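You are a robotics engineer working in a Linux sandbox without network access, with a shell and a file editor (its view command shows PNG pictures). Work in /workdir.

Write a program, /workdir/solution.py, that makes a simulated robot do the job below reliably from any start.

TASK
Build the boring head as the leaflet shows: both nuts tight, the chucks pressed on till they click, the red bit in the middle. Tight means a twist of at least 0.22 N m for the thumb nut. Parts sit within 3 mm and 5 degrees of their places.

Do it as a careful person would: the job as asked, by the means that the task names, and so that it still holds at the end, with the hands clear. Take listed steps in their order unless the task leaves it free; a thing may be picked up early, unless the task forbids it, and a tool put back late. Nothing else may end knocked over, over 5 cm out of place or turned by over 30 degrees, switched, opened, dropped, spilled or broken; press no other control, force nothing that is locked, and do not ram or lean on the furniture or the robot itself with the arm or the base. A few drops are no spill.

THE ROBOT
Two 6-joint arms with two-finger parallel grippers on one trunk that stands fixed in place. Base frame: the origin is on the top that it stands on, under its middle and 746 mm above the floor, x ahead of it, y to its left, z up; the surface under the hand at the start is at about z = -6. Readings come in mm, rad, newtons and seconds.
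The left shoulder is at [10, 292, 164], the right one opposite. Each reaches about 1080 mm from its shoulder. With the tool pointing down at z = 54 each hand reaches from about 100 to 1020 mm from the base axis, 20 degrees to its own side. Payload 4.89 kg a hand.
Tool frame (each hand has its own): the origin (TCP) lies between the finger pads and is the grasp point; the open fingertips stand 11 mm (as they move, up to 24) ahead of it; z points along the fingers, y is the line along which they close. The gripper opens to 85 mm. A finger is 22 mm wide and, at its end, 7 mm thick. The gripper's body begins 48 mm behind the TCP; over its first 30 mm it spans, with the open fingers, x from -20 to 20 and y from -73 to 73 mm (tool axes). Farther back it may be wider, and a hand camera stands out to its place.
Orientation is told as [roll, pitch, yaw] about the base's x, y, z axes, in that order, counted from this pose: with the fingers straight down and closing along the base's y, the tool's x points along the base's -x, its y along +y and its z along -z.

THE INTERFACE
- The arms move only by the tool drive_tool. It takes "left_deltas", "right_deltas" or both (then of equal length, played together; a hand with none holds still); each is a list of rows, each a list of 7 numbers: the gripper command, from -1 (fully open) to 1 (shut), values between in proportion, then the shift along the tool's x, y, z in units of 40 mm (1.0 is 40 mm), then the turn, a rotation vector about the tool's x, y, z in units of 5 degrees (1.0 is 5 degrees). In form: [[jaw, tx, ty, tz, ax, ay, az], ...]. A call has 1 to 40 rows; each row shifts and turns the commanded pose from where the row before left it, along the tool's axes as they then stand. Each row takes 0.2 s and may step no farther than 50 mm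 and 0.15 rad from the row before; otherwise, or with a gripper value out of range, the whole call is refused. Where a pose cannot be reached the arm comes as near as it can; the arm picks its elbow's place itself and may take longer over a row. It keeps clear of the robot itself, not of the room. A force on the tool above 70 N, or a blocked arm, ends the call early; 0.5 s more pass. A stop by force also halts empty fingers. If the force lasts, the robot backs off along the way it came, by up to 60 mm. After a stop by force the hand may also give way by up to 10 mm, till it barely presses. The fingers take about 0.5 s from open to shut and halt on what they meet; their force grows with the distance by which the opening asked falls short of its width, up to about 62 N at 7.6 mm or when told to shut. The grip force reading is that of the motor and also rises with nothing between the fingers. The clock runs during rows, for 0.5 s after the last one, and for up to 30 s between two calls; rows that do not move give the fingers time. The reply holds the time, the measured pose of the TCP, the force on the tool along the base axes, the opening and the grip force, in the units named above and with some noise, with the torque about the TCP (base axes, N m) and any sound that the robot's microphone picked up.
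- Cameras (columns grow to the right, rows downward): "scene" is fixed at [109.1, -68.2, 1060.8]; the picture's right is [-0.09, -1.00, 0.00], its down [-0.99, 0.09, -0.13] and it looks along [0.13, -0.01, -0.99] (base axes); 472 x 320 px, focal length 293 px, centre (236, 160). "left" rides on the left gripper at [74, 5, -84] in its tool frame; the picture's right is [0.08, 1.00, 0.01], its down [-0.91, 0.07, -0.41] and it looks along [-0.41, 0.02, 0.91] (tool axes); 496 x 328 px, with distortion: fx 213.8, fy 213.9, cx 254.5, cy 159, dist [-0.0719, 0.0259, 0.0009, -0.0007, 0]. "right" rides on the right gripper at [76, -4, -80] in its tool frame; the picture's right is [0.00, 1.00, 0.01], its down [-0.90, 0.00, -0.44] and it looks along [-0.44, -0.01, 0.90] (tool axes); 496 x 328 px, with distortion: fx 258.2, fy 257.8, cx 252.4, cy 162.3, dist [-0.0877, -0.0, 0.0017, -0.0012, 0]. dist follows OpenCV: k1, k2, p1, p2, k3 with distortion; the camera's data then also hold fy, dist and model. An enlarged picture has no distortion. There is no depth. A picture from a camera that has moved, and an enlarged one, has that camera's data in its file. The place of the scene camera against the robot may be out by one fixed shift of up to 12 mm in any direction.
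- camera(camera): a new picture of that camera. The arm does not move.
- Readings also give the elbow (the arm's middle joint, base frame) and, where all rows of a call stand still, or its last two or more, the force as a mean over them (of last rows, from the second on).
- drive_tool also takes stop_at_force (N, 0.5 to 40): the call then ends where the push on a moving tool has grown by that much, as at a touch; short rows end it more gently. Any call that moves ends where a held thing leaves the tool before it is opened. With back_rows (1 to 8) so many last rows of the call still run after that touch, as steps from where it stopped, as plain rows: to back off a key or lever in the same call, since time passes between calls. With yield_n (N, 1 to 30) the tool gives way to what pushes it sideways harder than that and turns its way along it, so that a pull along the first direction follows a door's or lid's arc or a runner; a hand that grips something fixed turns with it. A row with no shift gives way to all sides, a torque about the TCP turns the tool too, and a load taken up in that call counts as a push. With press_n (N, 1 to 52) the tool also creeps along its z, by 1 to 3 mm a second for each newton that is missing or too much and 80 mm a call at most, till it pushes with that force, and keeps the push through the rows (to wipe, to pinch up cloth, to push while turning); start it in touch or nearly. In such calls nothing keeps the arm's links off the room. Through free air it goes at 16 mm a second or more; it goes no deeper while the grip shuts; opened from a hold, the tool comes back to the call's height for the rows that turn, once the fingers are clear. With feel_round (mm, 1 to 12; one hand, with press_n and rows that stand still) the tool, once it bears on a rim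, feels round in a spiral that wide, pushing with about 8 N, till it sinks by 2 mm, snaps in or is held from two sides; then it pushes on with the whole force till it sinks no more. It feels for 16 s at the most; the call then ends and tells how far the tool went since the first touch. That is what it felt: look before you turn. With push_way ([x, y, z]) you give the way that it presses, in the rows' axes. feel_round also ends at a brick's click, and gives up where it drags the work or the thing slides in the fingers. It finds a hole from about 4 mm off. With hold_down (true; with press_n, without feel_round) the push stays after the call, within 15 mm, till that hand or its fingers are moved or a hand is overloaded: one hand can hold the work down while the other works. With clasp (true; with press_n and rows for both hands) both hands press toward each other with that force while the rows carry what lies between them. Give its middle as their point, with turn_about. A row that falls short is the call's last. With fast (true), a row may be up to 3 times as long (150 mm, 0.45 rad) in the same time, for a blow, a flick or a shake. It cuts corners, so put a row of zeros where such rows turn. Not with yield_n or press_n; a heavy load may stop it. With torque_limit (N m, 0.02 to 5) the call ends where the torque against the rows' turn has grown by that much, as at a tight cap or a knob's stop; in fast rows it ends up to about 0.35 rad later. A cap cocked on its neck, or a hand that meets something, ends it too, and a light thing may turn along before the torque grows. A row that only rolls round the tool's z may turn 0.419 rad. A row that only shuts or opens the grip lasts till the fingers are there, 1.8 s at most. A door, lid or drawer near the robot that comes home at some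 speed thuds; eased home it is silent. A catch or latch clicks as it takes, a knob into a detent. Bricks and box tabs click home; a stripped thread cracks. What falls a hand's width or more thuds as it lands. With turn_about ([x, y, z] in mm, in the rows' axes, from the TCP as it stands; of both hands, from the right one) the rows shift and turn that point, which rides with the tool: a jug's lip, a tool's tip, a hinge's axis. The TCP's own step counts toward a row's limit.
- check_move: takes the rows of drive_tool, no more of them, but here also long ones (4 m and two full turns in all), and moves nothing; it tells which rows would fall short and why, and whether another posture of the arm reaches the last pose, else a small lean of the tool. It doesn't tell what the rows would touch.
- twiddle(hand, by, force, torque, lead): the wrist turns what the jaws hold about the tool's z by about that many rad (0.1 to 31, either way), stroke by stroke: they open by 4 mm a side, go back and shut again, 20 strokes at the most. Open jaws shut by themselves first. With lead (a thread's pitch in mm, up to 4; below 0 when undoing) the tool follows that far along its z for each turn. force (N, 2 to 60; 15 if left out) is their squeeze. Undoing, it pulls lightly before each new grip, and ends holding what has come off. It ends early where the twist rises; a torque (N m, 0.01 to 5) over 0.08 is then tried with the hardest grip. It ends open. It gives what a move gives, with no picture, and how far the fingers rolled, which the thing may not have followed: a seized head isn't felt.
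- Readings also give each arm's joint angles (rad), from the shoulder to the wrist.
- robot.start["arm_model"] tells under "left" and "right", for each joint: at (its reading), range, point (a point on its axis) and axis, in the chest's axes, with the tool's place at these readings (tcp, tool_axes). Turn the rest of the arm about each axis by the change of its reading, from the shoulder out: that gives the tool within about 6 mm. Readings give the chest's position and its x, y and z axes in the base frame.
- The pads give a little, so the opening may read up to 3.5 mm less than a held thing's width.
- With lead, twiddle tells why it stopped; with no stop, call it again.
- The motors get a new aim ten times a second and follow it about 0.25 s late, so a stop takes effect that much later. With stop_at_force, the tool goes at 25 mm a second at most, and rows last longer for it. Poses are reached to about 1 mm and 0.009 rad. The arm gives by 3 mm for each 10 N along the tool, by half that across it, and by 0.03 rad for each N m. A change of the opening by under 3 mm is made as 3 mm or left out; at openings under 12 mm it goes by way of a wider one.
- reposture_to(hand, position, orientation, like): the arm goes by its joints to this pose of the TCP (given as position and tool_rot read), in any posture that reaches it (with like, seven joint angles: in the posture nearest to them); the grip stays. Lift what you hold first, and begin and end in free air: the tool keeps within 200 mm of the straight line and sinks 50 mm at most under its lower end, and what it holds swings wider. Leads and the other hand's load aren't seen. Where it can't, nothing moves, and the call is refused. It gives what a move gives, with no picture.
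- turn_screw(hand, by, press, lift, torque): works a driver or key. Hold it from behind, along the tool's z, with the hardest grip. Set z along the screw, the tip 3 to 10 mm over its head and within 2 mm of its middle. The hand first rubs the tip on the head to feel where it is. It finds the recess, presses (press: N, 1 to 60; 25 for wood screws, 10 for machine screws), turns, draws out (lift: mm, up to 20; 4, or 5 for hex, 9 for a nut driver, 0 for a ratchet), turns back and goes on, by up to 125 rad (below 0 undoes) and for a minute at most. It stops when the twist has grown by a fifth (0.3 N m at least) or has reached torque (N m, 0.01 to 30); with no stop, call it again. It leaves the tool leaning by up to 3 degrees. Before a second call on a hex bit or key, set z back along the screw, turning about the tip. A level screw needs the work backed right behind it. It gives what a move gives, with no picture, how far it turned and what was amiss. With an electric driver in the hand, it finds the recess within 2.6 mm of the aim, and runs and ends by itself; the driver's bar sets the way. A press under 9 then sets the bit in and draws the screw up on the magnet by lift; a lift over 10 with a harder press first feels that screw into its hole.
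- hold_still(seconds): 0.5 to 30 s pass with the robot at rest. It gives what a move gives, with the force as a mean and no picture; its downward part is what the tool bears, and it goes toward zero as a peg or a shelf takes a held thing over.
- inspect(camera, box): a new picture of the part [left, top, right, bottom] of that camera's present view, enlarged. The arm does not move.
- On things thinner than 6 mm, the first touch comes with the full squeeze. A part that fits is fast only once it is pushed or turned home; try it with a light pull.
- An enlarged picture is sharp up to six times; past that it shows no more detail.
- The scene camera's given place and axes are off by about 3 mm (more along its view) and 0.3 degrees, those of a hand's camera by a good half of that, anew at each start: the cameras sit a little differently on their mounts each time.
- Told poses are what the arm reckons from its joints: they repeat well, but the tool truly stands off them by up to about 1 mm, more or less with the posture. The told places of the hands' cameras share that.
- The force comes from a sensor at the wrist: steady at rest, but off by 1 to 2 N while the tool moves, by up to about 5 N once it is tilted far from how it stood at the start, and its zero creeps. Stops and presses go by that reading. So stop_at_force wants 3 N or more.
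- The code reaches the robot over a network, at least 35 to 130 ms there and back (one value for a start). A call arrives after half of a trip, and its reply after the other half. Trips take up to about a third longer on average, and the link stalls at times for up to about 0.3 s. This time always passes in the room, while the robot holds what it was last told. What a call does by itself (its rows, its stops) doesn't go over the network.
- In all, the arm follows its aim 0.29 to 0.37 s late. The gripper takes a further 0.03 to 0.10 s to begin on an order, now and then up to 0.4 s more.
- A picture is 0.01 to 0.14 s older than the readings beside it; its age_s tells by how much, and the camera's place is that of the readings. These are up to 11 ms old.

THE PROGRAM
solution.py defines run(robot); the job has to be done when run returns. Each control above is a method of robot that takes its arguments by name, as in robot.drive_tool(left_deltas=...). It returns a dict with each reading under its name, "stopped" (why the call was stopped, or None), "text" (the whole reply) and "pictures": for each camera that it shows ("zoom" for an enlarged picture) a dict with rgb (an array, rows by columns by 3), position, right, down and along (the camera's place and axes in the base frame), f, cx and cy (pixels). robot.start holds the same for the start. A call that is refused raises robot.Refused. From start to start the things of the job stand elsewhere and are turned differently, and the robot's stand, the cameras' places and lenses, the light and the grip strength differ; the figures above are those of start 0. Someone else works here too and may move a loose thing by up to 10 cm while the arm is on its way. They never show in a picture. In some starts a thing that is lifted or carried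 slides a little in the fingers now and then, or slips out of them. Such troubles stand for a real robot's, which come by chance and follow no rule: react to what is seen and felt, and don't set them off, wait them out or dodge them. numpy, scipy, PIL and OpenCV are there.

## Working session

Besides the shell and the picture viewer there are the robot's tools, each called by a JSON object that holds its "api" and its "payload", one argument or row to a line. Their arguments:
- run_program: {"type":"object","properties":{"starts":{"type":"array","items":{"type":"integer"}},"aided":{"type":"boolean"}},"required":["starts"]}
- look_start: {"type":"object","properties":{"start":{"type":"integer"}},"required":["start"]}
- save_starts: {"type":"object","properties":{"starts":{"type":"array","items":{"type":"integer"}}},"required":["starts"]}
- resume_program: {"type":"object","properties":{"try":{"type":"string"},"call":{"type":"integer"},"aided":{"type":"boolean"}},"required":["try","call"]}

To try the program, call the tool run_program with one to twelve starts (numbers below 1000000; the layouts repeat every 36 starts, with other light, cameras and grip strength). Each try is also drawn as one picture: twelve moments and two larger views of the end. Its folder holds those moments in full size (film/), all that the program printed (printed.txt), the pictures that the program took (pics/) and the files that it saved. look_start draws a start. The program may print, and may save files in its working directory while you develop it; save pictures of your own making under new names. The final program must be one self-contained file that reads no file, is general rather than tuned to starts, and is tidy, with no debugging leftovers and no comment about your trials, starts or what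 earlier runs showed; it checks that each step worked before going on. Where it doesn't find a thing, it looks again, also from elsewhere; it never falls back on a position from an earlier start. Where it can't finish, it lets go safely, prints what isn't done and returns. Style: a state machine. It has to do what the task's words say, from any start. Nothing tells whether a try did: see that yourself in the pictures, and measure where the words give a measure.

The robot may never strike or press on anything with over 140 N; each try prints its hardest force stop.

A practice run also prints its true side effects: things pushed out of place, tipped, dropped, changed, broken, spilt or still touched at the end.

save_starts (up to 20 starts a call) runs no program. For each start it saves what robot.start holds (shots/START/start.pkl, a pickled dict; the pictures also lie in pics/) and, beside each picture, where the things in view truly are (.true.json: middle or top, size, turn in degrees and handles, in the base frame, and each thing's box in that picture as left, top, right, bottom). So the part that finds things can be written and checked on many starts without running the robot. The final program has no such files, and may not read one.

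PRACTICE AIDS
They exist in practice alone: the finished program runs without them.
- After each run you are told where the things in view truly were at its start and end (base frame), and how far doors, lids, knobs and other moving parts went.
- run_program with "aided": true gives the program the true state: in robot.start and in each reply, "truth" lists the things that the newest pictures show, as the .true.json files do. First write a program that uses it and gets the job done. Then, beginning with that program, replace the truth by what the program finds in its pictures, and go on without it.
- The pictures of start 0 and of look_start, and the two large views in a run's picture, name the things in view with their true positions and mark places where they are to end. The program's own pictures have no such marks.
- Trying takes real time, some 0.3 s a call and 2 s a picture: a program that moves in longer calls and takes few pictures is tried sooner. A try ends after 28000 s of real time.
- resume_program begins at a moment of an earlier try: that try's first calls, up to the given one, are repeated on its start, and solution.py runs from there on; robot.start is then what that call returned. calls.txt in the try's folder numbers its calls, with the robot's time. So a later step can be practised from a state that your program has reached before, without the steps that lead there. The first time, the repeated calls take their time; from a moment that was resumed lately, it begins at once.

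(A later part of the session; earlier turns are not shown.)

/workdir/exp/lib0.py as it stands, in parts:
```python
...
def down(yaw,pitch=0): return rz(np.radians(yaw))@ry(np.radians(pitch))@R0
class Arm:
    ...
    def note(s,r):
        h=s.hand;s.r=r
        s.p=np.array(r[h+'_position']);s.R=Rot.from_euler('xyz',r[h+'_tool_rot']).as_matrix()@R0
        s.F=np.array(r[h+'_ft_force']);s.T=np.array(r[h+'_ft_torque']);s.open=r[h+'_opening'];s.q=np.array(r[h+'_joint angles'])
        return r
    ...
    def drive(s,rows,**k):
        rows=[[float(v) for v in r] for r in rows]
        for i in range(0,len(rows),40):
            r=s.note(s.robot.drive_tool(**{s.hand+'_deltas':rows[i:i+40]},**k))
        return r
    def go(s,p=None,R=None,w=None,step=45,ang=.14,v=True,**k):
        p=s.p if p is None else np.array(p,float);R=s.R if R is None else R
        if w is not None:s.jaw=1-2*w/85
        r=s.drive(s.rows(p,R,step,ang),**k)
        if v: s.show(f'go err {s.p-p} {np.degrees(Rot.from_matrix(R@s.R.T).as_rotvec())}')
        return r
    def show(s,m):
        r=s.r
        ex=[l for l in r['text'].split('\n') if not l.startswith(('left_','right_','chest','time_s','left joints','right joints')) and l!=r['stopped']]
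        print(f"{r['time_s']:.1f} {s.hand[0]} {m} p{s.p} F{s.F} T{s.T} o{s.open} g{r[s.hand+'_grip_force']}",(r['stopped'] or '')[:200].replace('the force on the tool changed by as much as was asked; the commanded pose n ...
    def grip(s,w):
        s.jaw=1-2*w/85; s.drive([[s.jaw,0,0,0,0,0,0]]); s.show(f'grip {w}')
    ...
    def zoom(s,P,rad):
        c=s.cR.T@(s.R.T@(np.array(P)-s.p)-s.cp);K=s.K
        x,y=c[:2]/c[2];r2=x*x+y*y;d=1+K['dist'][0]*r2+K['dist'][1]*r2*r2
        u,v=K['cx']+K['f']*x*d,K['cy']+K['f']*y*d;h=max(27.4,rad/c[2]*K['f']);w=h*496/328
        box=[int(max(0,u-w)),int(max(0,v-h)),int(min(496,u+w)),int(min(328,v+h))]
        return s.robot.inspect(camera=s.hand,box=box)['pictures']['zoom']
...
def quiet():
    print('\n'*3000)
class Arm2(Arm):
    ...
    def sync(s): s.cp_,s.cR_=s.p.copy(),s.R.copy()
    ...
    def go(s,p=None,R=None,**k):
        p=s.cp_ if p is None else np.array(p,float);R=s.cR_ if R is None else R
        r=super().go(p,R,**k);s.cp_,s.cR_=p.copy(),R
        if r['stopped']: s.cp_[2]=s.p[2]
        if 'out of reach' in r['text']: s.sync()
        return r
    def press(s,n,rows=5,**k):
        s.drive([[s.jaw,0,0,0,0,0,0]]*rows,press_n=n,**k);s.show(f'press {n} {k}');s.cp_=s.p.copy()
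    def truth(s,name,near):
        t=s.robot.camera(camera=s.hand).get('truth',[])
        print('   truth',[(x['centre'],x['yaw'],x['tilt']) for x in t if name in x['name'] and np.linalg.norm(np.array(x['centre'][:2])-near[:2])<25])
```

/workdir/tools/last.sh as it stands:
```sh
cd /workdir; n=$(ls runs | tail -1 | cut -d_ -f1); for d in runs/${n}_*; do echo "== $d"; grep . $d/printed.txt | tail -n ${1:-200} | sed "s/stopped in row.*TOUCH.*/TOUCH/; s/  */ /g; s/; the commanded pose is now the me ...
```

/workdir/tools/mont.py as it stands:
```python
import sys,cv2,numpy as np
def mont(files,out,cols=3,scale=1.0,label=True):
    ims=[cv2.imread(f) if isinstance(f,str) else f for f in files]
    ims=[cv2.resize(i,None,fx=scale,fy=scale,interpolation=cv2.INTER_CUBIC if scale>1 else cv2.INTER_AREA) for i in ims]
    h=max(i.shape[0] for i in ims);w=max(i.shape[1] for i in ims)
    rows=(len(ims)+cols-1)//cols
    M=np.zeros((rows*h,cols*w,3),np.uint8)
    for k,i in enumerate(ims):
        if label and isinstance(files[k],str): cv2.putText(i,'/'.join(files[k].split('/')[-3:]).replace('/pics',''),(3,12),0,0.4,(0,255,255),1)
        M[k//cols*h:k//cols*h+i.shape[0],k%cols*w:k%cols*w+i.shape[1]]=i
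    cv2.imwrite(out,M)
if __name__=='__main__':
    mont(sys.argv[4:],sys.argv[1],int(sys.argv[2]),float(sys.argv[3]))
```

```bash
cd /workdir; cat >> exp/lib0.py <<'E'
S=.95;T=-6.3;H=np.array([282.3,-95.8,T+30*S]);ex=np.array([np.cos(np.radians(79.55)),np.sin(np.radians(79.55)),0]);Z=np.array([0,0,1.])
def tip(w): return np.interp(w,[0,10,25,40,55,70,85],[23.8,24,23.8,22.3,19.9,16,10.7])
def pick(A,P,yaw,w,h,up=150,pre=14):
    P=np.array(P,float);A.go([*A.p[:2],max(A.p[2],up)],v=False);A.go([*P[:2],up],down(yaw),w=w+pre,v=False);A.go(P+Z*(tip(w)+h),step=25);A.grip(max(0,w-10));off=A.p-P;off-=A.R[:,1]*(off@A.R[:,1]);A.off=A.R.T@off
    A.go([*P[:2],up],v=False)
def put(A,P,yaw,depth,n=8,rad=35):
    D=down(yaw);Q=P+D@A.off
    A.go([*Q[:2],A.p[2]],D,v=False);A.go(Q+Z*4,v=False,step=25);A.zoom(P,rad);A.go(Q-Z*(depth+2),step=2,stop_at_force=4);print('  sunk',Q[2]-A.p[2])
    if Q[2]-A.p[2]<depth-1: A.press(n,feel_round=3);print('  sunk',Q[2]-A.p[2])
    A.zoom(P,rad);A.sync()
def rel(A,w,name,P):
    A.grip(w);A.go([*A.p[:2],160],v=False);A.truth(name,P)
E
cat > exp/e4.py <<'E'
def run(robot):
    L=Arm2(robot,'left');R=Arm2(robot,'right')
    R.go([380,-480,330],down(0))
    L.go([380,150,250],down(0))
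    for k,b in zip((-1,0,1),([352.8,-211.9,T],[461,129,T],[383,301,T])):
        pick(L,b,-10,24.7,6.3);P=H+ex*38*k;put(L,P,-10,6.3);rel(L,36,'bearing',P)
        L.go(P+Z*35,w=10,v=False);L.go(P+Z*20,step=2,stop_at_force=10);L.go(P+Z*130,v=False);L.truth('bearing',P)
    for k,b,y,ph in zip((-1,0,1),([437,-196,T],[388.3,-1,T],[256,110,T]),(36,-2,139),(0,11.25,11.25)):
        pick(L,b,-10,9.5,30);P=H+ex*38*k+Z*4.75
        d=(79.55+ph-y+11.25)%22.5-11.25
        put(L,P,-10+d,8)
        if k==1:
            L.drive([[L.jaw,0,0,0,0,0,.3]]*10,press_n=4);L.show('turn');L.sync();L.zoom(P,35)
        rel(L,24,'spindle',P)
    L.zoom(H,70)
    pick(L,[490,-6.1,T],-103,53.2,8,up=125);put(L,H+Z*47.5,-100.45,47.5,rad=80);rel(L,70,'cover',H);L.zoom(H,90)
    quiet()
E
cat exp/lib0.py exp/e4.py > solution.py
```

```text
(no output)
```

{"api": "run_program", "payload": {
  "starts": [0],
  "aided": true
}}

```text
start 0: the program ran to its end; ended at 171 s after 113 calls; force stops 0; side effects: none; picture: runs/008_start0/film.png
truly, at the start (base frame, mm): ball bearing middle [461.0, 129.0, -1.0], turned -87.0 degrees; geared spindle middle [256.0, 110.0, 24.0], turned 139.0 degrees; ball bearing middle [353.0, -212.0, -1.0], turned 156.0 degrees; geared spindle middle [388.0, -1.0, 24.0], turned -2.0 degrees; ball bearing middle [383.0, 301.0, -1.0], turned -122.0 degrees; geared spindle middle [437.0, -196.0, 24.0], turned 36.0 degrees; gear cover middle [490.0, -6.0, 8.0], turned 77.0 degrees; quick chuck middle [143.0, -160.0, 3.0], turned -123.0 degrees; quick chuck middle [180.0, -86.0, 3.0], turned -108.0 degrees; quick chuck middle [359.0, -312.0, 3.0], turned -71.0 degrees; thumb nut middle [190.0, 21.0, 1.0], turned -137.0 degrees; thumb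 nut middle [217.0, -252.0, 1.0], turned -1.0 degrees; head leaflet middle [625.0, -177.0, 137.0], turned -99.0 degrees
truly, at the end (base frame, mm): geared spindle middle [289.0, -58.0, 50.0], turned 120.0 degrees; geared spindle middle [282.0, -96.0, 49.0], turned 3.0 degrees; geared spindle middle [276.0, -133.0, 49.0], turned 37.0 degrees; black dowel bit middle [280.0, -379.0, 31.0], turned -100.0 degrees; red dowel bit middle [274.0, -417.0, 31.0], turned -100.0 degrees; black dowel bit middle [267.0, -454.0, 31.0], turned -100.0 degrees; gear cover middle [283.0, -96.0, 37.0], turned 79.0 degrees; thick washer middle [297.0, -291.0, 21.0], turned -100.0 degrees; thick washer middle [289.0, -333.0, 21.0], turned -100.0 degrees; quick chuck middle [143.0, -160.0, 3.0], turned -123.0 degrees; quick chuck middle [180.0, -86.0, 3.0], turned -108.0 degrees; quick chuck middle [359.0, -312.0, 3.0], turned -71.0 degrees; thumb nut middle [190.0, 21.0, 1.0], turned -137.0 degrees; thumb nut middle [217.0, -252.0, 1.0], turned -1.0 degrees; head leaflet middle [625.0, -177.0, 137.0], turned -99.0 degrees
```

```bash
cd /workdir; bash tools/last.sh | grep -v grip; d=$(ls -d runs/* | tail -1);python3 tools/mont.py out/a.png 4 0.9 $(ls $d/pics/*zoom.png | tail -12)
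```

```text
== runs/008_start0
1.8 r go err [-0.1 0.7 0. ] [-0.17 0.29 -0. ] p[ 379.9 -479.3 330. ] F[-0.1 0.1 0. ] T[-0.02 0. 0.02] o85.2 g0.1 
3.5 l go err [-0.2 0. -0.3] [0.11 0.17 0. ] p[379.8 150. 249.7] F[-0.9 -0.5 -0.2] T[ 0.07 -0.12 0. ] o85.2 g0.2 
9.2 l go err [-0.2 0.4 0.2] [-0.15 0.14 -0.03] p[ 352.6 -211.5 24. ] F[0.3 0.2 0.2] T[-0.03 0.05 0. ] o38.4 g0.0 
16.5 l go err [-0.01 0.43 7.1 ] [-0.15 0.14 -0.03] p[ 275.2 -132.7 51.3] F[-0.5 -0.6 1.8] T[ 0.05 -0.09 0.01] o24.0 g51.9 TOUCH
 sunk 1.1992575017912586
26.6 l press 8 {'feel_round': 3} p[ 275.9 -133.2 48.3] F[ 0.4 -0.7 1.3] T[-0.02 0.06 -0.01] o24.0 g52.4 stopped in row 5 (left hand): it sank and bears again, or is held from two sides ['the left tool went since the first touch: [0.7, 0.0, -2.9]']
 sunk 4.199257501791259
 truth [([276.0, -133.0, 24.0], 155.0, 1)]
32.6 l go err [-0.31 0.27 11.6 ] [0. 0. 0.] p[ 275.1 -132.9 53.8] F[0.1 0.7 1.2] T[-0.01 0.03 -0.01] o9.6 g0.1 TOUCH
 truth [([276.0, -133.0, 24.0], 155.0, 1)]
39.4 l go err [-0.9 0.7 0.5] [ 0.21 0.2 -0.03] p[460.1 129.7 24.3] F[ 0. -0.1 0.5] T[ 0. 0. -0.01] o38.8 g0.1 
47.9 l go err [-0.96 0.43 6.99] [0.28 0.24 0.03] p[280.4 -95.2 51.7] F[-0.5 0.1 0.8] T[-0.06 -0.15 0.01] o24.0 g50.8 TOUCH
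 sunk 1.3061167788409023
56.9 l press 8 {'feel_round': 3} p[281.4 -95.8 49.4] F[-0.9 0.3 0.7] T[ 0.12 -0.08 -0.01] o24.0 g49.8 stopped in row 5 (left hand): it sank and bears again, or is held from two sides ['the left tool went since the first touch: [0.8, -0.7, -2.1]']
 sunk 3.6061167788409065
 truth [([283.0, -96.0, 24.0], -86.0, 1)]
62.8 l go err [ 0.2 0. 12.1] [ 0.38 -0.18 -0. ] p[282.5 -95.8 54.3] F[ 0. -0.4 0.7] T[ 0.05 0. -0.01] o9.6 g0.0 TOUCH
 truth [([283.0, -96.0, 24.0], -86.0, 0)]
70.0 l go err [ 0.3 0. -1.4] [ 0.49 -0.2 -0.2 ] p[383.3 301. 22.4] F[-0.3 0.1 0.6] T[-0.03 -0.06 -0.01] o38.8 g0.0 
79.0 l go err [0.37 0.47 3.9 ] [ 0.4 -0.07 -0.2 ] p[289.8 -58. 46.5] F[ 0. -0.2 1. ] T[ 0.02 -0.03 -0.01] o24.4 g51.6 TOUCH
 sunk 4.4001880380366885
84.2 l press 8 {'feel_round': 3} p[289. -58.5 46.4] F[-0.1 0.8 0.5] T[-0.04 -0.07 -0.01] o24.4 g51.6 stopped in row 5 (left hand): it sank and bears again, or is held from two sides ['the left tool went since the first touch: [-0.8, -0.2, 0.1]']
 sunk 4.50018803803669
 truth [([289.0, -58.0, 22.0], -120.0, 0)]
90.3 l go err [ 0.01 0.63 10.1 ] [ 0.04 -0.12 0. ] p[289.2 -57.8 52.3] F[-0.1 -0.5 1.8] T[ 0.05 -0.07 0. ] o10.0 g0.1 TOUCH
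 truth [([289.0, -58.0, 22.0], -120.0, 0)]
96.3 l go err [ 0.5 0.3 -0.39] [ 0.25 -0.22 0.2 ] p[ 437.5 -195.7 47.3] F[-0.7 -0.3 0.1] T[ 0.04 -0.11 -0.01] o23.2 g0.1 
104.3 l go err [ 0.72 -0.08 1.85] [-0.02 -0.11 -0.16] p[ 276.4 -133.3 72.6] F[-0.2 -0.5 1.2] T[ 0.07 -0.01 0. ] o9.2 g61.5 TOUCH
 sunk 8.15232127597497
 truth [([276.0, -133.0, 49.0], 35.0, 1)]
111.2 l go err [-0.3 -0.1 -0.29] [ 0.11 -0.02 0.08] p[388. -1.1 47.4] F[ 0.2 -0.7 0.1] T[0.1 0.03 0. ] o24.0 g0.0 
119.1 l go err [-0.23 0.18 2.65] [0.12 0.04 0.19] p[281.9 -95.6 73.3] F[-0.2 -0.1 0.3] T[ 0. -0.04 -0.01] o9.2 g61.8 TOUCH
 sunk 7.350039803110121
 truth [([282.0, -96.0, 49.0], 1.0, 0)]
126.3 l go err [0. 0.7 0.01] [0.02 0.11 0.08] p[256. 110.7 47.7] F[-0.9 -0.8 0.5] T[ 0.1 -0.14 -0.01] o24.0 g0.0 
133.8 l go err [-0.21 0.41 8.15] [-0.11 0.03 0.09] p[288.9 -58. 78.5] F[ 0.4 -0.3 0.4] T[ 0.03 0.08 -0.02] o9.6 g60.9 TOUCH
 sunk 1.8499999999999943
145.3 l press 8 {'feel_round': 3} p[287.5 -56.6 74.3] F[-2.1 -0.4 0.4] T[ 0.08 0.13 -0.01] o9.6 g61.8 stopped in row 5 (left hand): it sank and bears again, or is held from two sides ['the left tool went since the first touch: [-1.7, 1.6, -4.0]']
 sunk 6.049999999999997
148.3 l turn p[287.7 -57.1 73.9] F[-2. 0.7 2.9] T[0.03 0.1 0. ] o9.6 g61.8 
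 truth [([289.0, -58.0, 50.0], 120.0, 2)]
156.5 l go err [ 1. -0.9 -0.79] [0.37 0.33 0.02] p[491. -7. 21.1] F[-0.2 -0.1 -0.3] T[ 0. -0.03 0. ] o67.2 g0.1 
168.3 l go err [0.42 0.33 2.11] [0.18 0.32 0.28] p[282.6 -96.1 49.8] F[-0.7 0.4 -2.8] T[-0.11 -0.02 0.06] o53.2 g57.5 TOUCH
 sunk 47.389913778041986
 truth [([283.0, -96.0, 37.0], 79.0, 0)]
```

View /workdir/out/a.png

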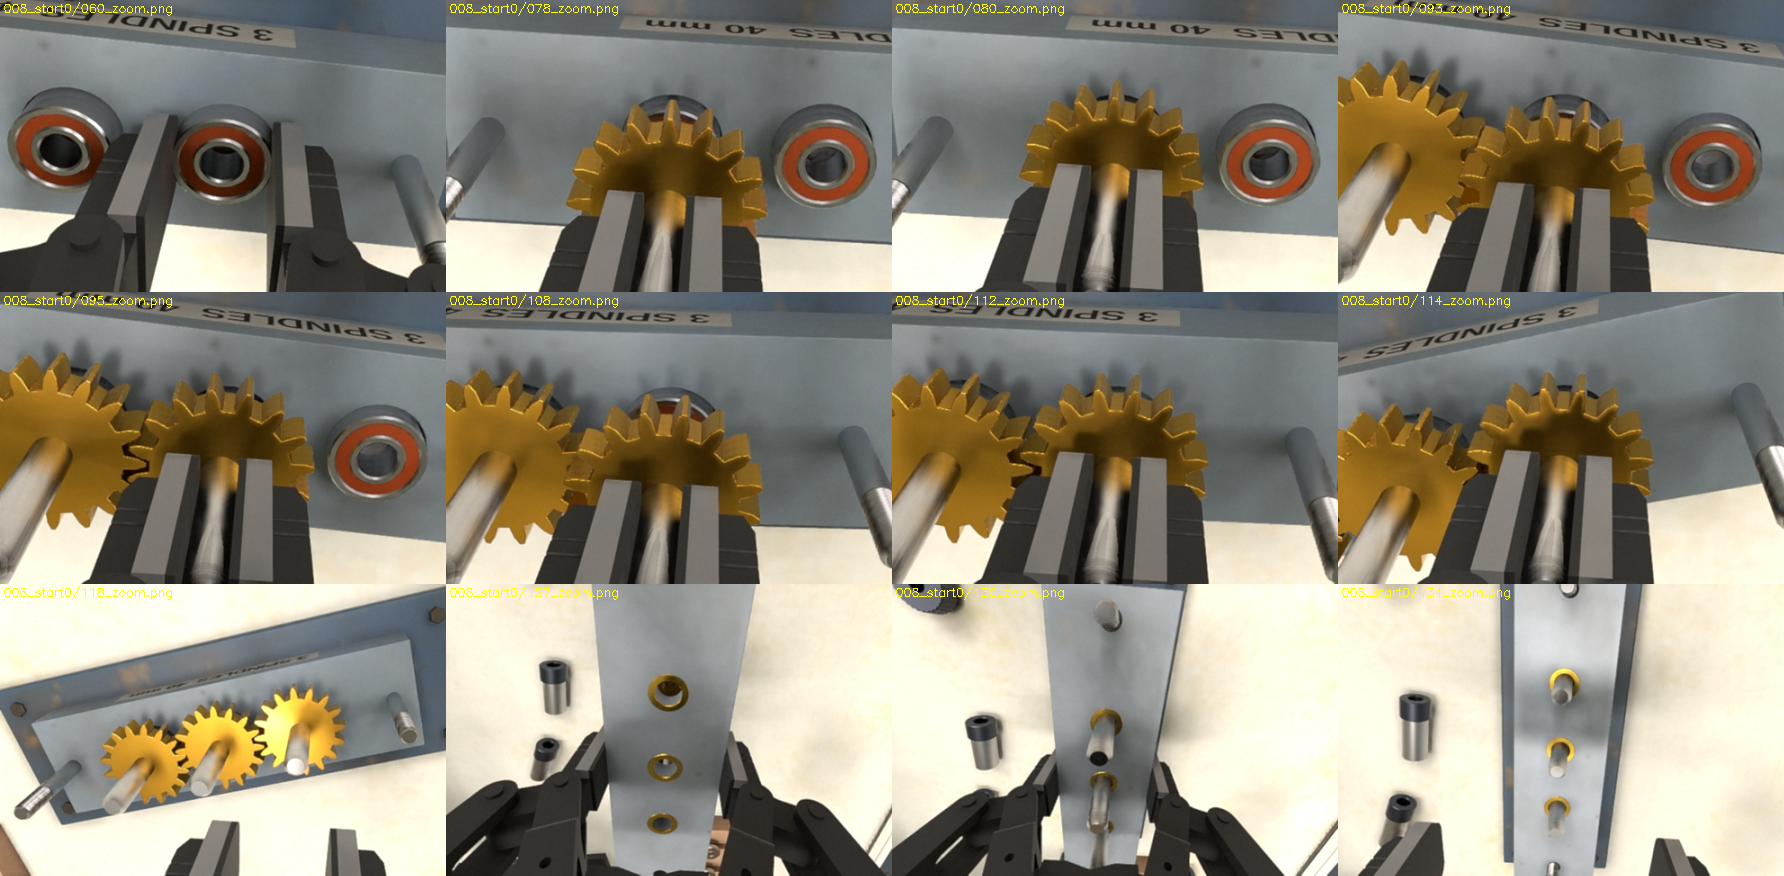

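```bash
cd /workdir; cat > exp/e5.py <<'E'
def run(robot):
    L=Arm2(robot,'left');R=Arm2(robot,'right')
    for k in(-1,0,1):
        P=H+ex*38*k
        L.go(P+Z*45,down(-10),w=0 if k else 10,v=False);L.go(P+Z*35,v=False)
        if k<1:
          for n in(4,15,25,40):
            L.go(P+Z*10,step=2,stop_at_force=n)
        L.press(52,10);L.go(P+Z*35,v=False);L.go(P+Z*10,step=2,stop_at_force=4)
        L.go(P+Z*80,v=False);L.truth('bearing',P)
    for k,b,y,ph in zip((-1,0,1),([437,-196,T],[388.3,-1,T],[256,110,T]),(36,-2,139),(0,11.25,0)):
        pick(L,b,-10,9.5,30);P=H+ex*38*k+Z*4.75
        d=(79.55+ph-y+11.25)%22.5-11.25
        put(L,P,-10+d,10.5);L.press(20,10)
        rel(L,24,'spindle',P)
    pick(L,[490,-6.1,T],-103,53.2,8,up=125);put(L,H+Z*47.5,-100.45,47.5,rad=80);L.press(20,10);rel(L,70,'cover',H)
    L.go([380,400,250],down(0));R.go([380,-300,200],down(0))
    for k,x in((-1,40),(1,85)):
        w=np.array([282,-370.2,T+27*S])+ex*x*S
        pick(R,w,-10.45,20.9,-1);P=H+ex*83.6*k+Z*47.5;put(R,P,-10.45,18);rel(R,32,'washer',P)
    for k,n in((-1,[216.8,-252,T]),(1,[190,21,T])):
        pick(R,n,20,27.8,5);P=H+ex*83.6*k+Z*47.5;put(R,P,-10.45,4);R.truth('nut',P)
        for i in range(4):
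            r=R.note(robot.twiddle(hand='right',by=31,lead=1.25*S,torque=.3));R.show('twiddle');R.zoom(P,35);R.truth('nut',P)
            if r['stopped']:break
        R.sync();rel(R,40,'nut',P)
    quiet()
E
cat exp/lib0.py exp/e5.py > solution.py; sed -n 60,70p runs/008_start0/calls.txt
```

```text
60 97.5 s drive_tool
61 98.9 s drive_tool
62 100.5 s drive_tool
63 101.8 s drive_tool
64 102.0 s inspect
65 104.3 s drive_tool
66 104.4 s inspect
67 105.6 s drive_tool
68 106.8 s drive_tool
69 106.9 s camera
70 107.9 s drive_tool
```

{"api": "resume_program", "payload": {
  "try": "008_start0",
  "call": 57,
  "aided": true
}}

```text
start 0: the program ran to its end; ended at 501 s after 158 calls; force stops 0; side effects: none; picture: runs/009_start0/film.png
truly, at the start (base frame, mm): ball bearing middle [461.0, 129.0, -1.0], turned -87.0 degrees; geared spindle middle [256.0, 110.0, 24.0], turned 139.0 degrees; ball bearing middle [353.0, -212.0, -1.0], turned 156.0 degrees; geared spindle middle [388.0, -1.0, 24.0], turned -2.0 degrees; ball bearing middle [383.0, 301.0, -1.0], turned -122.0 degrees; geared spindle middle [437.0, -196.0, 24.0], turned 36.0 degrees; gear cover middle [490.0, -6.0, 8.0], turned 77.0 degrees; quick chuck middle [143.0, -160.0, 3.0], turned -123.0 degrees; quick chuck middle [180.0, -86.0, 3.0], turned -108.0 degrees; quick chuck middle [359.0, -312.0, 3.0], turned -71.0 degrees; thumb nut middle [190.0, 21.0, 1.0], turned -137.0 degrees; thumb nut middle [217.0, -252.0, 1.0], turned -1.0 degrees; head leaflet middle [625.0, -177.0, 137.0], turned -99.0 degrees
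truly, at the end (base frame, mm): geared spindle middle [289.0, -59.0, 49.0], turned 146.0 degrees; geared spindle middle [282.0, -96.0, 47.0], turned 2.0 degrees; geared spindle middle [276.0, -133.0, 47.0], turned 35.0 degrees; black dowel bit middle [280.0, -379.0, 31.0], turned -100.0 degrees; red dowel bit middle [274.0, -417.0, 31.0], turned -100.0 degrees; gear cover middle [283.0, -96.0, 36.0], turned 80.0 degrees; thick washer middle [298.0, -13.0, 52.0], turned -101.0 degrees; thick washer middle [267.0, -178.0, 53.0], turned -101.0 degrees; quick chuck middle [143.0, -160.0, 3.0], turned -123.0 degrees; quick chuck middle [180.0, -86.0, 3.0], turned -108.0 degrees; thumb nut middle [297.0, -13.0, 62.0], turned 42.0 degrees; thumb nut middle [217.0, -252.0, 1.0], turned -1.0 degrees; head leaflet middle [625.0, -177.0, 137.0], turned -99.0 degrees
```

```bash
cd /workdir; bash tools/last.sh 200 600| grep -v grip | sed 's/go err \[[^]]*\] \[[^]]*\]//'; d=$(ls -d runs/* | tail -1);python3 tools/mont.py out/a.png 4 0.8 $(ls $d/pics/*zoom.png | tail -8)
```

```text
== runs/009_start0
96.8 l  p[ 275.8 -133.4 53.4] F[-0.5 -0.4 1.2] T[ 0.06 -0.07 -0.01] o0.0 g49.2 TOUCH
98.5 l  p[ 275.6 -133.5 53.1] F[-0.9 -0.7 1.3] T[ 0.05 -0.12 0. ] o0.0 g48.7 TOUCH
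100.7 l  p[ 275.7 -133.3 51.9] F[-1.1 -0.7 1.1] T[ 0.1 -0.17 0. ] o0.0 g52.0 TOUCH
103.2 l  p[ 275.7 -133.2 51.9] F[-1. -0.4 1.7] T[ 0.05 -0.17 -0.02] o0.0 g48.5 TOUCH
106.0 l press 52 {} p[ 275.7 -133.2 51.8] F[-9.2 13.5 51.4] T[0.32 0.08 0.02] o0.0 g51.8 
108.2 l  p[ 275.7 -133.2 51.9] F[-1. -0.5 0.9] T[ 0.07 -0.16 -0.01] o0.0 g48.4 TOUCH
 truth [([276.0, -133.0, 22.0], 155.0, 0)]
113.0 l  p[282.3 -95.3 54.3] F[-0.7 0.1 0.8] T[-0.01 -0.13 0. ] o10.0 g0.1 TOUCH
114.6 l  p[282.3 -95.3 54.2] F[-0.5 0.4 0.9] T[-0.03 -0.13 0. ] o10.0 g0.3 TOUCH
116.6 l  p[282.1 -95.6 53.4] F[-1. -0.4 0.4] T[ 0.05 -0.14 0. ] o10.0 g0.3 TOUCH
119.5 l  p[282.1 -95.9 52.2] F[0. 1. 1.6] T[ 0. -0.01 -0.01] o10.0 g0.1 TOUCH
122.2 l press 52 {} p[282. -96.7 52. ] F[-9.6 9.6 53. ] T[0.38 0.16 0. ] o10.8 g5.2 
124.4 l  p[282. -96. 52.3] F[ 0.3 -0.3 2. ] T[-0.02 -0.03 -0.02] o10.0 g0.1 TOUCH
 truth [([282.0, -96.0, 22.0], -86.0, 0)]
130.6 l press 52 {} p[289.5 -57.9 51.6] F[-10.3 12. 51.8] T[0.37 0.15 0.01] o0.0 g51.8 
132.7 l  p[289.5 -57.9 51.7] F[-0.7 -0.4 0.9] T[ 0.08 -0.1 -0.01] o0.0 g49.7 TOUCH
 truth [([289.0, -59.0, 22.0], -120.0, 0)]
138.9 l  p[ 436.2 -195.9 47.2] F[ 0.1 0.2 -0.7] T[-0.04 0.01 -0.01] o24.0 g0.1 
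146.6 l  p[ 274.6 -133.1 75.6] F[ 0.2 0.2 -1.6] T[-0.05 -0.11 0. ] o9.2 g61.4 TOUCH
 sunk 4.749739276236426
153.2 l press 8 {'feel_round': 3} p[ 275.8 -131.5 71.1] F[-1. -0.8 0.3] T[ 0.01 0. -0.01] o9.2 g61.9 stopped in row 5 (left hand): it sank and bears again, or is held from two sides ['the left tool went since the first touch: [1.0, 1.6, 0.2]']
 sunk 9.249739276236426
156.1 l press 20 {} p[ 275.9 -131.9 71.1] F[-3.3 3.9 19.4] T[0.28 0.1 0.01] o9.2 g62.0 
 truth [([276.0, -132.0, 47.0], 35.0, 0)]
163.7 l  p[388.3 -0.9 39.5] F[-0.7 -0.4 0.6] T[ 0.05 -0.11 0. ] o24.0 g0.1 
171.2 l  p[282.2 -95.7 64.1] F[0. 0. 0.9] T[-0.07 -0.01 -0.01] o9.2 g61.4 TOUCH
 sunk 9.150000000000006
177.7 l press 8 {'feel_round': 3} p[282.3 -94.7 64.1] F[-0.3 -2.4 0.4] T[ 0.09 -0.11 -0.01] o9.2 g61.5 stopped in row 5 (left hand): it sank and bears again, or is held from two sides ['the left tool went since the first touch: [0.1, 0.9, 0.1]']
 sunk 9.150000000000006
180.6 l press 20 {} p[282.6 -95.2 64. ] F[-3.2 2.8 19.4] T[0.37 0.02 0.01] o9.2 g61.1 
 truth [([283.0, -96.0, 47.0], 1.0, 0)]
188.6 l  p[255.3 110.2 39.6] F[-0.3 0.4 0.5] T[-0.08 -0.06 0. ] o24.0 g0.1 
195.6 l  p[287.9 -58.4 69.5] F[ 0. -0.9 1.3] T[ 0.07 -0.01 0. ] o9.6 g61.8 TOUCH
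 sunk 3.85095587940404
203.9 l press 8 {'feel_round': 3} p[286.4 -58.4 68. ] F[-0.5 0.5 0.7] T[ 0.02 0.02 -0.02] o9.6 g61.3 stopped in row 5 (left hand): it sank and bears again, or is held from two sides ['the left tool went since the first touch: [-1.7, -0.2, -1.6]']
 sunk 5.35095587940404
206.8 l press 20 {} p[286.8 -58.9 65.7] F[-2.7 3.5 16.9] T[0.19 0.1 0. ] o9.6 g62.4 
 truth [([289.0, -59.0, 49.0], 147.0, 2)]
216.5 l  p[490.3 -6.2 14.3] F[-0.4 -0.3 -0.3] T[ 0.03 -0.06 -0.01] o67.2 g0.1 
227.7 l  p[282.4 -95.5 43. ] F[-1.5 0.2 -1.9] T[-0.13 -0.13 -0.06] o53.2 g57.7 TOUCH
 sunk 47.30076569748489
230.6 l press 20 {} p[282.8 -96.3 42.5] F[-1.4 3.5 11.2] T[-0.3 0.39 -0.13] o53.2 g57.3 
 truth [([283.0, -96.0, 36.0], 80.0, 0)]
237.1 l  p[379.2 401.3 241.9] F[-0.7 -0.1 0.5] T[ 0.03 -0.14 0.01] o70.4 g0.0 
238.9 r  p[ 379.4 -300.3 199.7] F[-0.2 -0.4 0.1] T[ 0.03 -0.04 0. ] o85.2 g0.0 
243.0 r  p[ 289.2 -332.8 41.5] F[-0.3 -0.2 0.5] T[ 0.01 -0.04 0.01] o34.8 g0.1 
251.8 r  p[ 267.3 -177.7 74.4] F[0.2 0. 1. ] T[0.02 0.01 0. ] o20.8 g53.1 TOUCH
 sunk 17.54916258292853
 truth [([267.0, -178.0, 53.0], -101.0, 0)]
258.6 r  p[ 296.5 -291.2 42.5] F[-0.2 0.1 0.4] T[-0.02 -0.02 0.01] o35.6 g0.0 
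268.2 r  p[297.6 -13.7 74.2] F[-0.3 -0.1 0.9] T[ 0. -0.02 0.01] o20.8 g56.0 TOUCH
 sunk 18.650289366084934
 truth [([298.0, -13.0, 53.0], -101.0, 0)]
275.8 r  p[ 216.6 -251.9 49. ] F[-0.4 -0.1 0.4] T[ 0. -0.04 0.02] o42.4 g0.0 ["right hand out of reach, approached as far as the arm can: row 5 (row 5: the arm would meet the robot's body; short by 5.0 mm and 0.0 rad)"]
282.8 r  p[ 267.3 -177.8 118.3] F[-0.5 0. 0.6] T[ 0.02 -0.06 0.01] o17.2 g0.1 
 sunk 6.700000000000003
 truth []
285.6 r twiddle p[ 267.3 -177.8 118.3] F[-0.1 0. 0.2] T[ 0. -0.01 0.01] o0.0 g44.3 the jaws are shut, and hold nothing ['fingers rolled: 0.0', 'strokes: 0', 'stopped: the jaws are shut, and hold nothing']
 truth []
 truth []
293.1 r  p[189.2 20.1 22.2] F[-0.2 -0.1 0.4] T[ 0. -0.01 0. ] o42.8 g0.0 
300.4 r  p[296.2 -13.4 92. ] F[1.3 0.8 0.1] T[-0.02 -0.03 0.01] o27.6 g53.7 
 sunk 6.1953770596736035
 truth [([297.0, -13.0, 71.0], -168.0, 1)]
365.6 r twiddle p[297.6 -13.6 87.7] F[-0.4 -0.1 0.3] T[-0.01 -0.05 0. ] o41.2 g0.0 ['fingers rolled: 17.453', 'strokes: 7']
 truth [([297.0, -13.0, 67.0], -89.0, 0)]
429.1 r twiddle p[297.9 -13. 84.8] F[-0.7 -0.2 0. ] T[ 0.03 -0.09 0. ] o41.2 g0.2 ['fingers rolled: 15.708', 'strokes: 6']
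 truth [([297.0, -13.0, 64.0], 88.0, 0)]
498.3 r twiddle p[297.5 -13.6 82.5] F[-0.3 0.1 0.1] T[-0.02 -0.04 -0.01] o41.2 g0.0 the twist at the wrist rose to the torque asked for ['fingers rolled: 12.985', 'strokes: 7', 'stopped: the twist at the wrist rose to the torque asked for']
 truth [([297.0, -13.0, 62.0], 42.0, 0)]
 truth [([297.0, -13.0, 62.0], 42.0, 0)]
```

View /workdir/out/a.png

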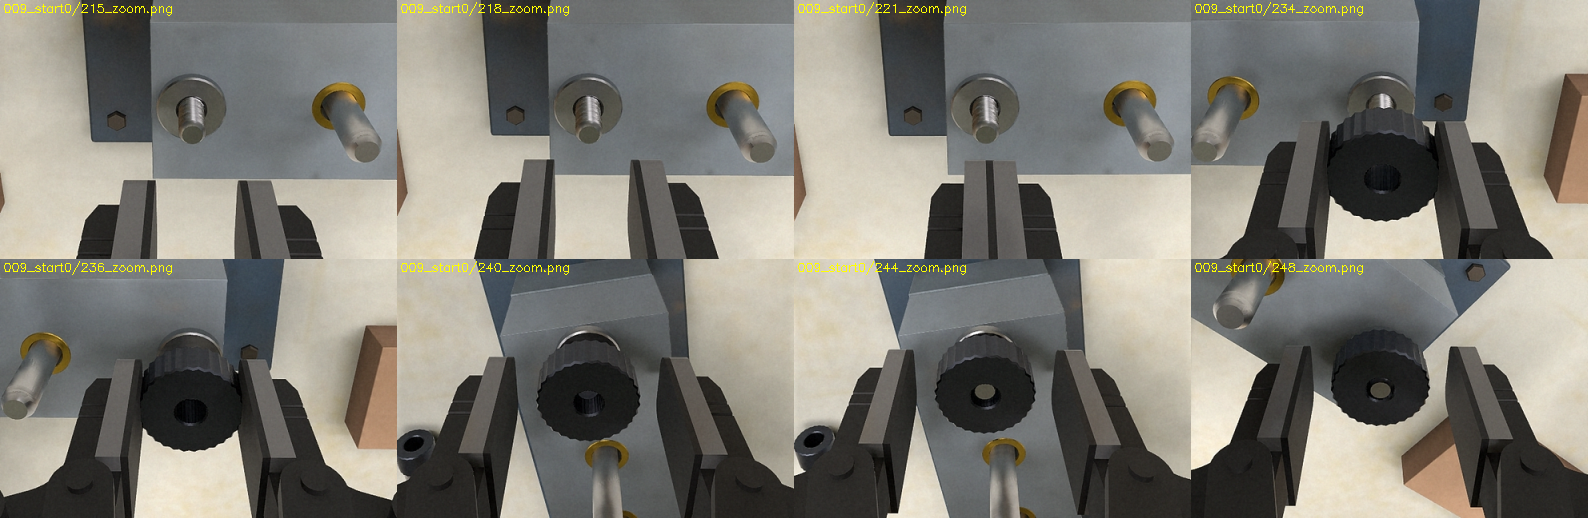

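```bash
cd /workdir; python3 - <<'E'
s=open('exp/lib0.py').read()
s=s.replace("        if 'out of reach' in r['text']: s.sync()","        if 'out of reach' in r['text'] or np.linalg.norm(s.p-s.cp_)>1.3: s.sync()\n        else: s.cp_+=.3*(s.p-s.cp_)")
open('exp/lib0.py','w').write(s)
E
cat > exp/e6.py <<'E'
def run(robot):
    L=Arm2(robot,'left');R=Arm2(robot,'right')
    R.go([300,-100,160],down(-10),w=0)
    for k in(-1,0,1):
        P=H+ex*38*k
        R.go(P+Z*90,v=False)
        for n in((4,10,20,35) if k==1 else(4,30)): R.go(P+Z*60,step=2,stop_at_force=n)
        R.go(P+Z*90,v=False)
    for k,c,y in((0,[180,-86.7,3],-108),(-1,[359,-312,3],-71)):
        c=np.array(c,float);a=np.array([np.cos(np.radians(y)),np.sin(np.radians(y)),-.04])
        D=down(y,45);g=c+a*6+Z*1.5-D[:,2]*20
        R.go([*R.p[:2],170],v=False);R.go(g+Z*130,D,w=34);R.go(g+Z*10);R.go(g,step=3,stop_at_force=5);R.grip(5);R.go(g+Z*130);R.zoom(c+Z*130,40);R.truth('chuck',c)
        P=np.array([390,-170,T]);D2=down(-80,-47.5);g2=P+Z*28-D2[:,2]*20
        R.go(g2+Z*100,D2);R.go(g2+Z*8);R.zoom(P+Z*25,40);R.truth('chuck',P);R.go(g2-Z*5,step=2,stop_at_force=4);R.grip(34);R.go(g2+Z*100)
        q=P+D2@D.T@(-Z*1.5);q[2]=T
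        R.go(P+Z*140,down(-10));R.truth('chuck',P)
        pick(R,q,-10,17.1,17);P=H+ex*38*k+Z*55;put(R,P,-100.45,8,rad=45)
        for n in(10,20,30,40):
            R.go(R.cp_-Z*25,step=2,stop_at_force=n);R.truth('chuck',P)
        rel(R,30,'chuck',P)
        R.go(P+Z*75,w=0);R.go(P+Z*30,step=2,stop_at_force=4);R.press(52,10);R.go(P+Z*100);R.truth('chuck',P)
    for k,b in((0,[273.5,-417,-1.6]),(-1,[280.3,-379.5,-1.6])):
        pick(R,b,-100,9.5,35+k*10,up=200);P=H+ex*38*k+Z*83;put(R,P,-100.45,22,rad=45)
        for n in(10,20,30):
            R.go(R.cp_-Z*10,step=2,stop_at_force=n);R.truth('bit',P)
        R.grip(24);R.go([*R.p[:2],220]);R.truth('bit',P)
    R.go(H+[0,0,200],down(-10,-20));R.zoom(H+Z*80,80)
    quiet()
E
cat exp/lib0.py exp/e6.py > solution.py; tail -2 runs/009_start0/calls.txt
```

```text
214 500.7 s drive_tool
215 500.8 s camera
```

{"api": "resume_program", "payload": {
  "try": "009_start0",
  "call": 214,
  "aided": true
}}

```text
start 0: the program ran to its end; ended at 699 s after 144 calls; force stops 0; side effects: none; picture: runs/010_start0/film.png
truly, at the start (base frame, mm): ball bearing middle [461.0, 129.0, -1.0], turned -87.0 degrees; geared spindle middle [256.0, 110.0, 24.0], turned 139.0 degrees; ball bearing middle [353.0, -212.0, -1.0], turned 156.0 degrees; geared spindle middle [388.0, -1.0, 24.0], turned -2.0 degrees; ball bearing middle [383.0, 301.0, -1.0], turned -122.0 degrees; geared spindle middle [437.0, -196.0, 24.0], turned 36.0 degrees; gear cover middle [490.0, -6.0, 8.0], turned 77.0 degrees; quick chuck middle [143.0, -160.0, 3.0], turned -123.0 degrees; quick chuck middle [180.0, -86.0, 3.0], turned -108.0 degrees; quick chuck middle [359.0, -312.0, 3.0], turned -71.0 degrees; thumb nut middle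 [190.0, 21.0, 1.0], turned -137.0 degrees; thumb nut middle [217.0, -252.0, 1.0], turned -1.0 degrees; head leaflet middle [625.0, -177.0, 137.0], turned -99.0 degrees
truly, at the end (base frame, mm): geared spindle middle [289.0, -58.0, 47.0], turned 146.0 degrees; geared spindle middle [283.0, -96.0, 47.0], turned 4.0 degrees; black dowel bit middle [276.0, -133.0, 114.0], turned -100.0 degrees; red dowel bit middle [283.0, -95.0, 110.0], turned -101.0 degrees; black dowel bit middle [267.0, -454.0, 31.0], turned -100.0 degrees; gear cover middle [283.0, -96.0, 36.0], turned 80.0 degrees; thick washer middle [298.0, -13.0, 52.0], turned -101.0 degrees; thick washer middle [267.0, -178.0, 53.0], turned -101.0 degrees; quick chuck middle [276.0, -133.0, 78.0], turned 10.0 degrees; thumb nut middle [297.0, -13.0, 62.0], turned 42.0 degrees; thumb nut middle [217.0, -252.0, 1.0], turned -1.0 degrees; head leaflet middle [625.0, -177.0, 137.0], turned -99.0 degrees
```

```bash
cd /workdir; bash tools/last.sh 200 400| sed 's/go err \[[^]]*\] \[[^]]*\]//; s/ T\[[^]]*\]//' | grep -E "TOUCH|truth|press|sunk|\['|\[\""; d=$(ls -d runs/* | tail -1);python3 tools/mont.py out/a.png 5 0.75 $(ls $d/pics/*zoom.png | tail -13)
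```

```text
506.2 r  p[ 274.8 -133.5 100.7] F[-0.6 0. 0.8] o0.0 g34.8 TOUCH
508.3 r  p[ 275.3 -133.2 100.9] F[-1.8 -0.9 5.9] o0.0 g34.9 TOUCH
512.6 r  p[282.3 -96. 100.7] F[-0.7 0. 0.7] o0.0 g34.7 TOUCH
514.8 r  p[282.8 -95.4 100.7] F[-0.1 0.1 1.3] o0.0 g34.9 TOUCH
518.8 r  p[289. -58.8 102.4] F[0. 0.2 0.8] o0.0 g35.0 TOUCH
520.3 r  p[289.6 -58.5 102.6] F[0. 0.1 1. ] o0.0 g34.8 TOUCH
522.3 r  p[289.4 -58. 100.8] F[ 0.1 -0.2 1.7] o0.0 g35.1 TOUCH
524.7 r  p[289.7 -58.4 100.7] F[ 0.4 -0.2 2.1] o0.0 g34.5 TOUCH
530.0 r  p[193.2 -97.4 152.5] F[-1.7 -0.6 -2.3] o34.0 g0.0 ["right hand out of reach, approached as far as the arm can: row 12 (row 12: the arm would meet the robot's body; short by 3.0 mm and 0.052 rad)"]
531.0 r  p[193.3 -97.5 152.4] F[-1.2 -0.5 -2.2] o34.0 g0.0 ["right hand out of reach, approached as far as the arm can: row 1 (row 1: the arm would meet the robot's body; short by 42.0 mm and 0.0 rad)"]
543.9 r  p[193. -97.7 151.8] F[-1.4 -0.5 -2.1] o6.0 g0.0 ["right hand out of reach, approached as far as the arm can: row 1 (row 1: the arm would meet the robot's body; short by 21.0 mm and 0.0 rad)"]
 truth [([180.0, -86.0, 3.0], -108.0, 93)]
 truth []
 truth []
 sunk 9.9986933075905
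572.2 r  p[283.2 -96.1 100.6] F[ 0. -0.4 1. ] o8.8 g3.0 TOUCH
 truth []
573.7 r  p[283.3 -96. 101.1] F[ 0.6 -0.3 2.2] o6.0 g0.1 TOUCH
 truth []
576.4 r  p[282.7 -96. 97. ] F[-0.5 -0.1 0.6] o9.2 g14.1 TOUCH
 truth []
 truth []
 truth []
589.5 r press 52 {} p[283.8 -94.9 100.7] F[-7.7 -5.8 51.4] o0.0 g51.6 
 truth []
 truth [([359.0, -312.0, 134.0], -46.0, 92)]
 truth [([390.0, -171.0, 23.0], 99.0, 0)]
606.8 r  p[ 387.6 -155.3 34.7] F[0.8 0.4 2.7] o17.2 g61.0 TOUCH
 truth [([390.0, -171.0, 15.0], 99.0, 0)]
 sunk 10.999336854211109
628.9 r  p[ 275.9 -132.7 97.3] F[-0.6 -0.2 0.8] o16.0 g45.2 TOUCH
 truth [([276.0, -133.0, 78.0], 10.0, 0)]
630.7 r  p[ 275.9 -132.6 97.3] F[-0.8 -0.7 1.5] o16.0 g45.2 TOUCH
 truth [([276.0, -133.0, 78.0], 10.0, 0)]
633.0 r  p[ 276. -132.6 97.3] F[-0.6 -0.8 1.2] o16.0 g45.1 TOUCH
 truth [([276.0, -133.0, 78.0], 10.0, 0)]
635.6 r  p[ 276.1 -132.6 97.3] F[-0.6 -0.7 1.2] o16.0 g45.4 TOUCH
 truth [([276.0, -133.0, 78.0], 10.0, 0)]
 truth [([276.0, -133.0, 78.0], 10.0, 0)]
643.8 r  p[ 275.3 -133.4 123.5] F[-0.5 -0.1 1.3] o0.0 g52.0 TOUCH
646.5 r press 52 {} p[ 277. -133.1 123.4] F[-5.7 -5.6 51.3] o0.0 g51.5 
 truth [([276.0, -133.0, 78.0], 10.0, 0)]
653.1 r  p[ 273.9 -417.9 63.9] F[-0.6 -0.1 0.2] o24.0 g0.0 ["right hand out of reach, approached as far as the arm can: row 6 (row 6: the arm would meet the robot's body; short by 6.0 mm and 0.0 rad)"]
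 sunk 24.195108305986395
665.1 r  p[282.3 -96.7 143.4] F[-0.4 0.2 1.3] o7.6 g61.8 TOUCH
 truth [([282.0, -95.0, 110.0], -101.0, 0)]
667.0 r  p[282.8 -96.3 143.3] F[-0.3 -0.1 1.4] o7.6 g61.2 TOUCH
 truth [([283.0, -95.0, 110.0], -101.0, 0)]
 truth [([283.0, -95.0, 110.0], -101.0, 0)]
 truth [([283.0, -95.0, 110.0], -101.0, 0)]
677.2 r  p[ 280.6 -380.8 54. ] F[0. 0.2 0.4] o24.0 g0.1 ["right hand out of reach, approached as far as the arm can: row 7 (row 7: the arm would meet the robot's body; short by 7.0 mm and 0.0 rad)"]
687.3 r  p[ 275.3 -134.2 137.9] F[-0.5 -0.1 0.7] o7.6 g61.4 TOUCH
 sunk 23.001410568432107
688.8 r  p[ 275.4 -134.1 137.9] F[-0.5 0.1 1. ] o7.6 g61.2 TOUCH
 truth [([276.0, -133.0, 114.0], -100.0, 0)]
690.7 r  p[ 275.7 -134.1 137.6] F[-0.3 -0.1 1.8] o7.6 g61.2 TOUCH
 truth [([276.0, -133.0, 114.0], -100.0, 0)]
 truth [([276.0, -133.0, 114.0], -100.0, 0)]
 truth [([276.0, -133.0, 114.0], -100.0, 0)]
```

View /workdir/out/a.png

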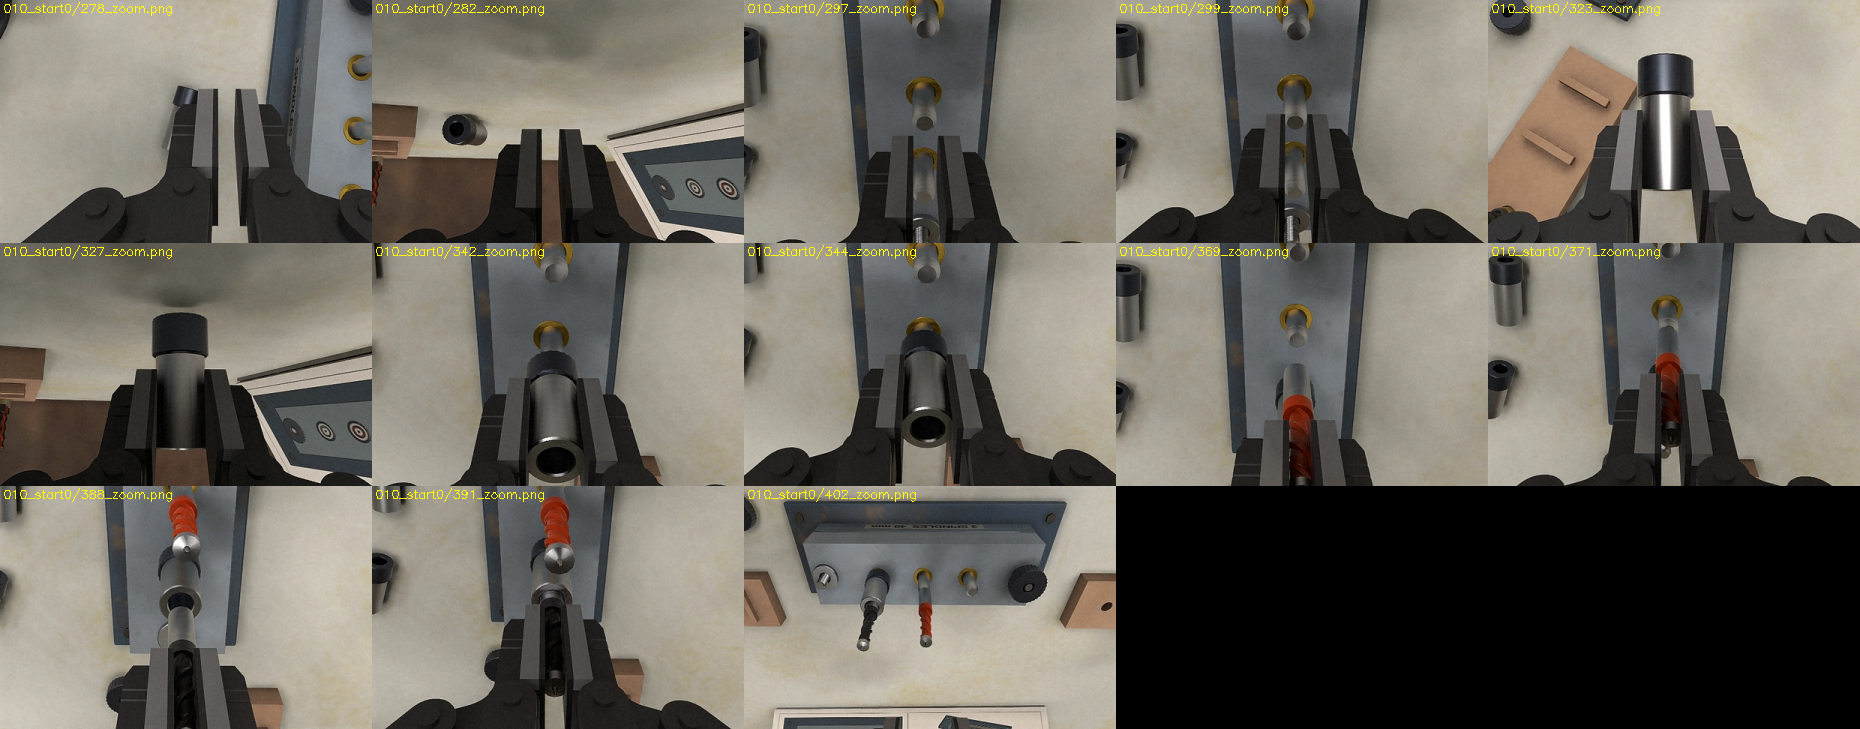

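```bash
cd /workdir; grep -E "^6(1[5-9]|2[0-9])" runs/010_start0/printed.txt | cut -c1-330; grep -il "click\|sound" runs/*/printed.txt
```

```text
616.9 r go err [-0.26  0.08 -0.01] [-0.19 -0.08 -0.09] p[ 390.  -171.4   34.6] F[-0.8  0.1  0.3] T[-0.03 -0.11  0.  ] o30.8 g0.0  
618.1 r grip 7.100000000000001 p[ 390.  -171.4   34.8] F[-0.6  0.2  0.9] T[-0.03 -0.07 -0.01] o16.0 g45.9  
626.3 r go err [ 0.54  0.2  -1.  ] [-0.13 -0.09 -0.24] p[ 276.  -132.7  107.3] F[-0.5 -0.3  0.1] T[ 0.03 -0.06 -0.01] o16.0 g44.9  
628.9 r go err [-0.1  0.  15. ] [0. 0. 0.] p[ 275.9 -132.7   97.3] F[-0.6 -0.2  0.8] T[-0.06 -0.03  0.  ] o16.0 g45.2 stopped in row 9 (right hand): TOUCH's line, as far along as the tool got ['heard: snap']
```

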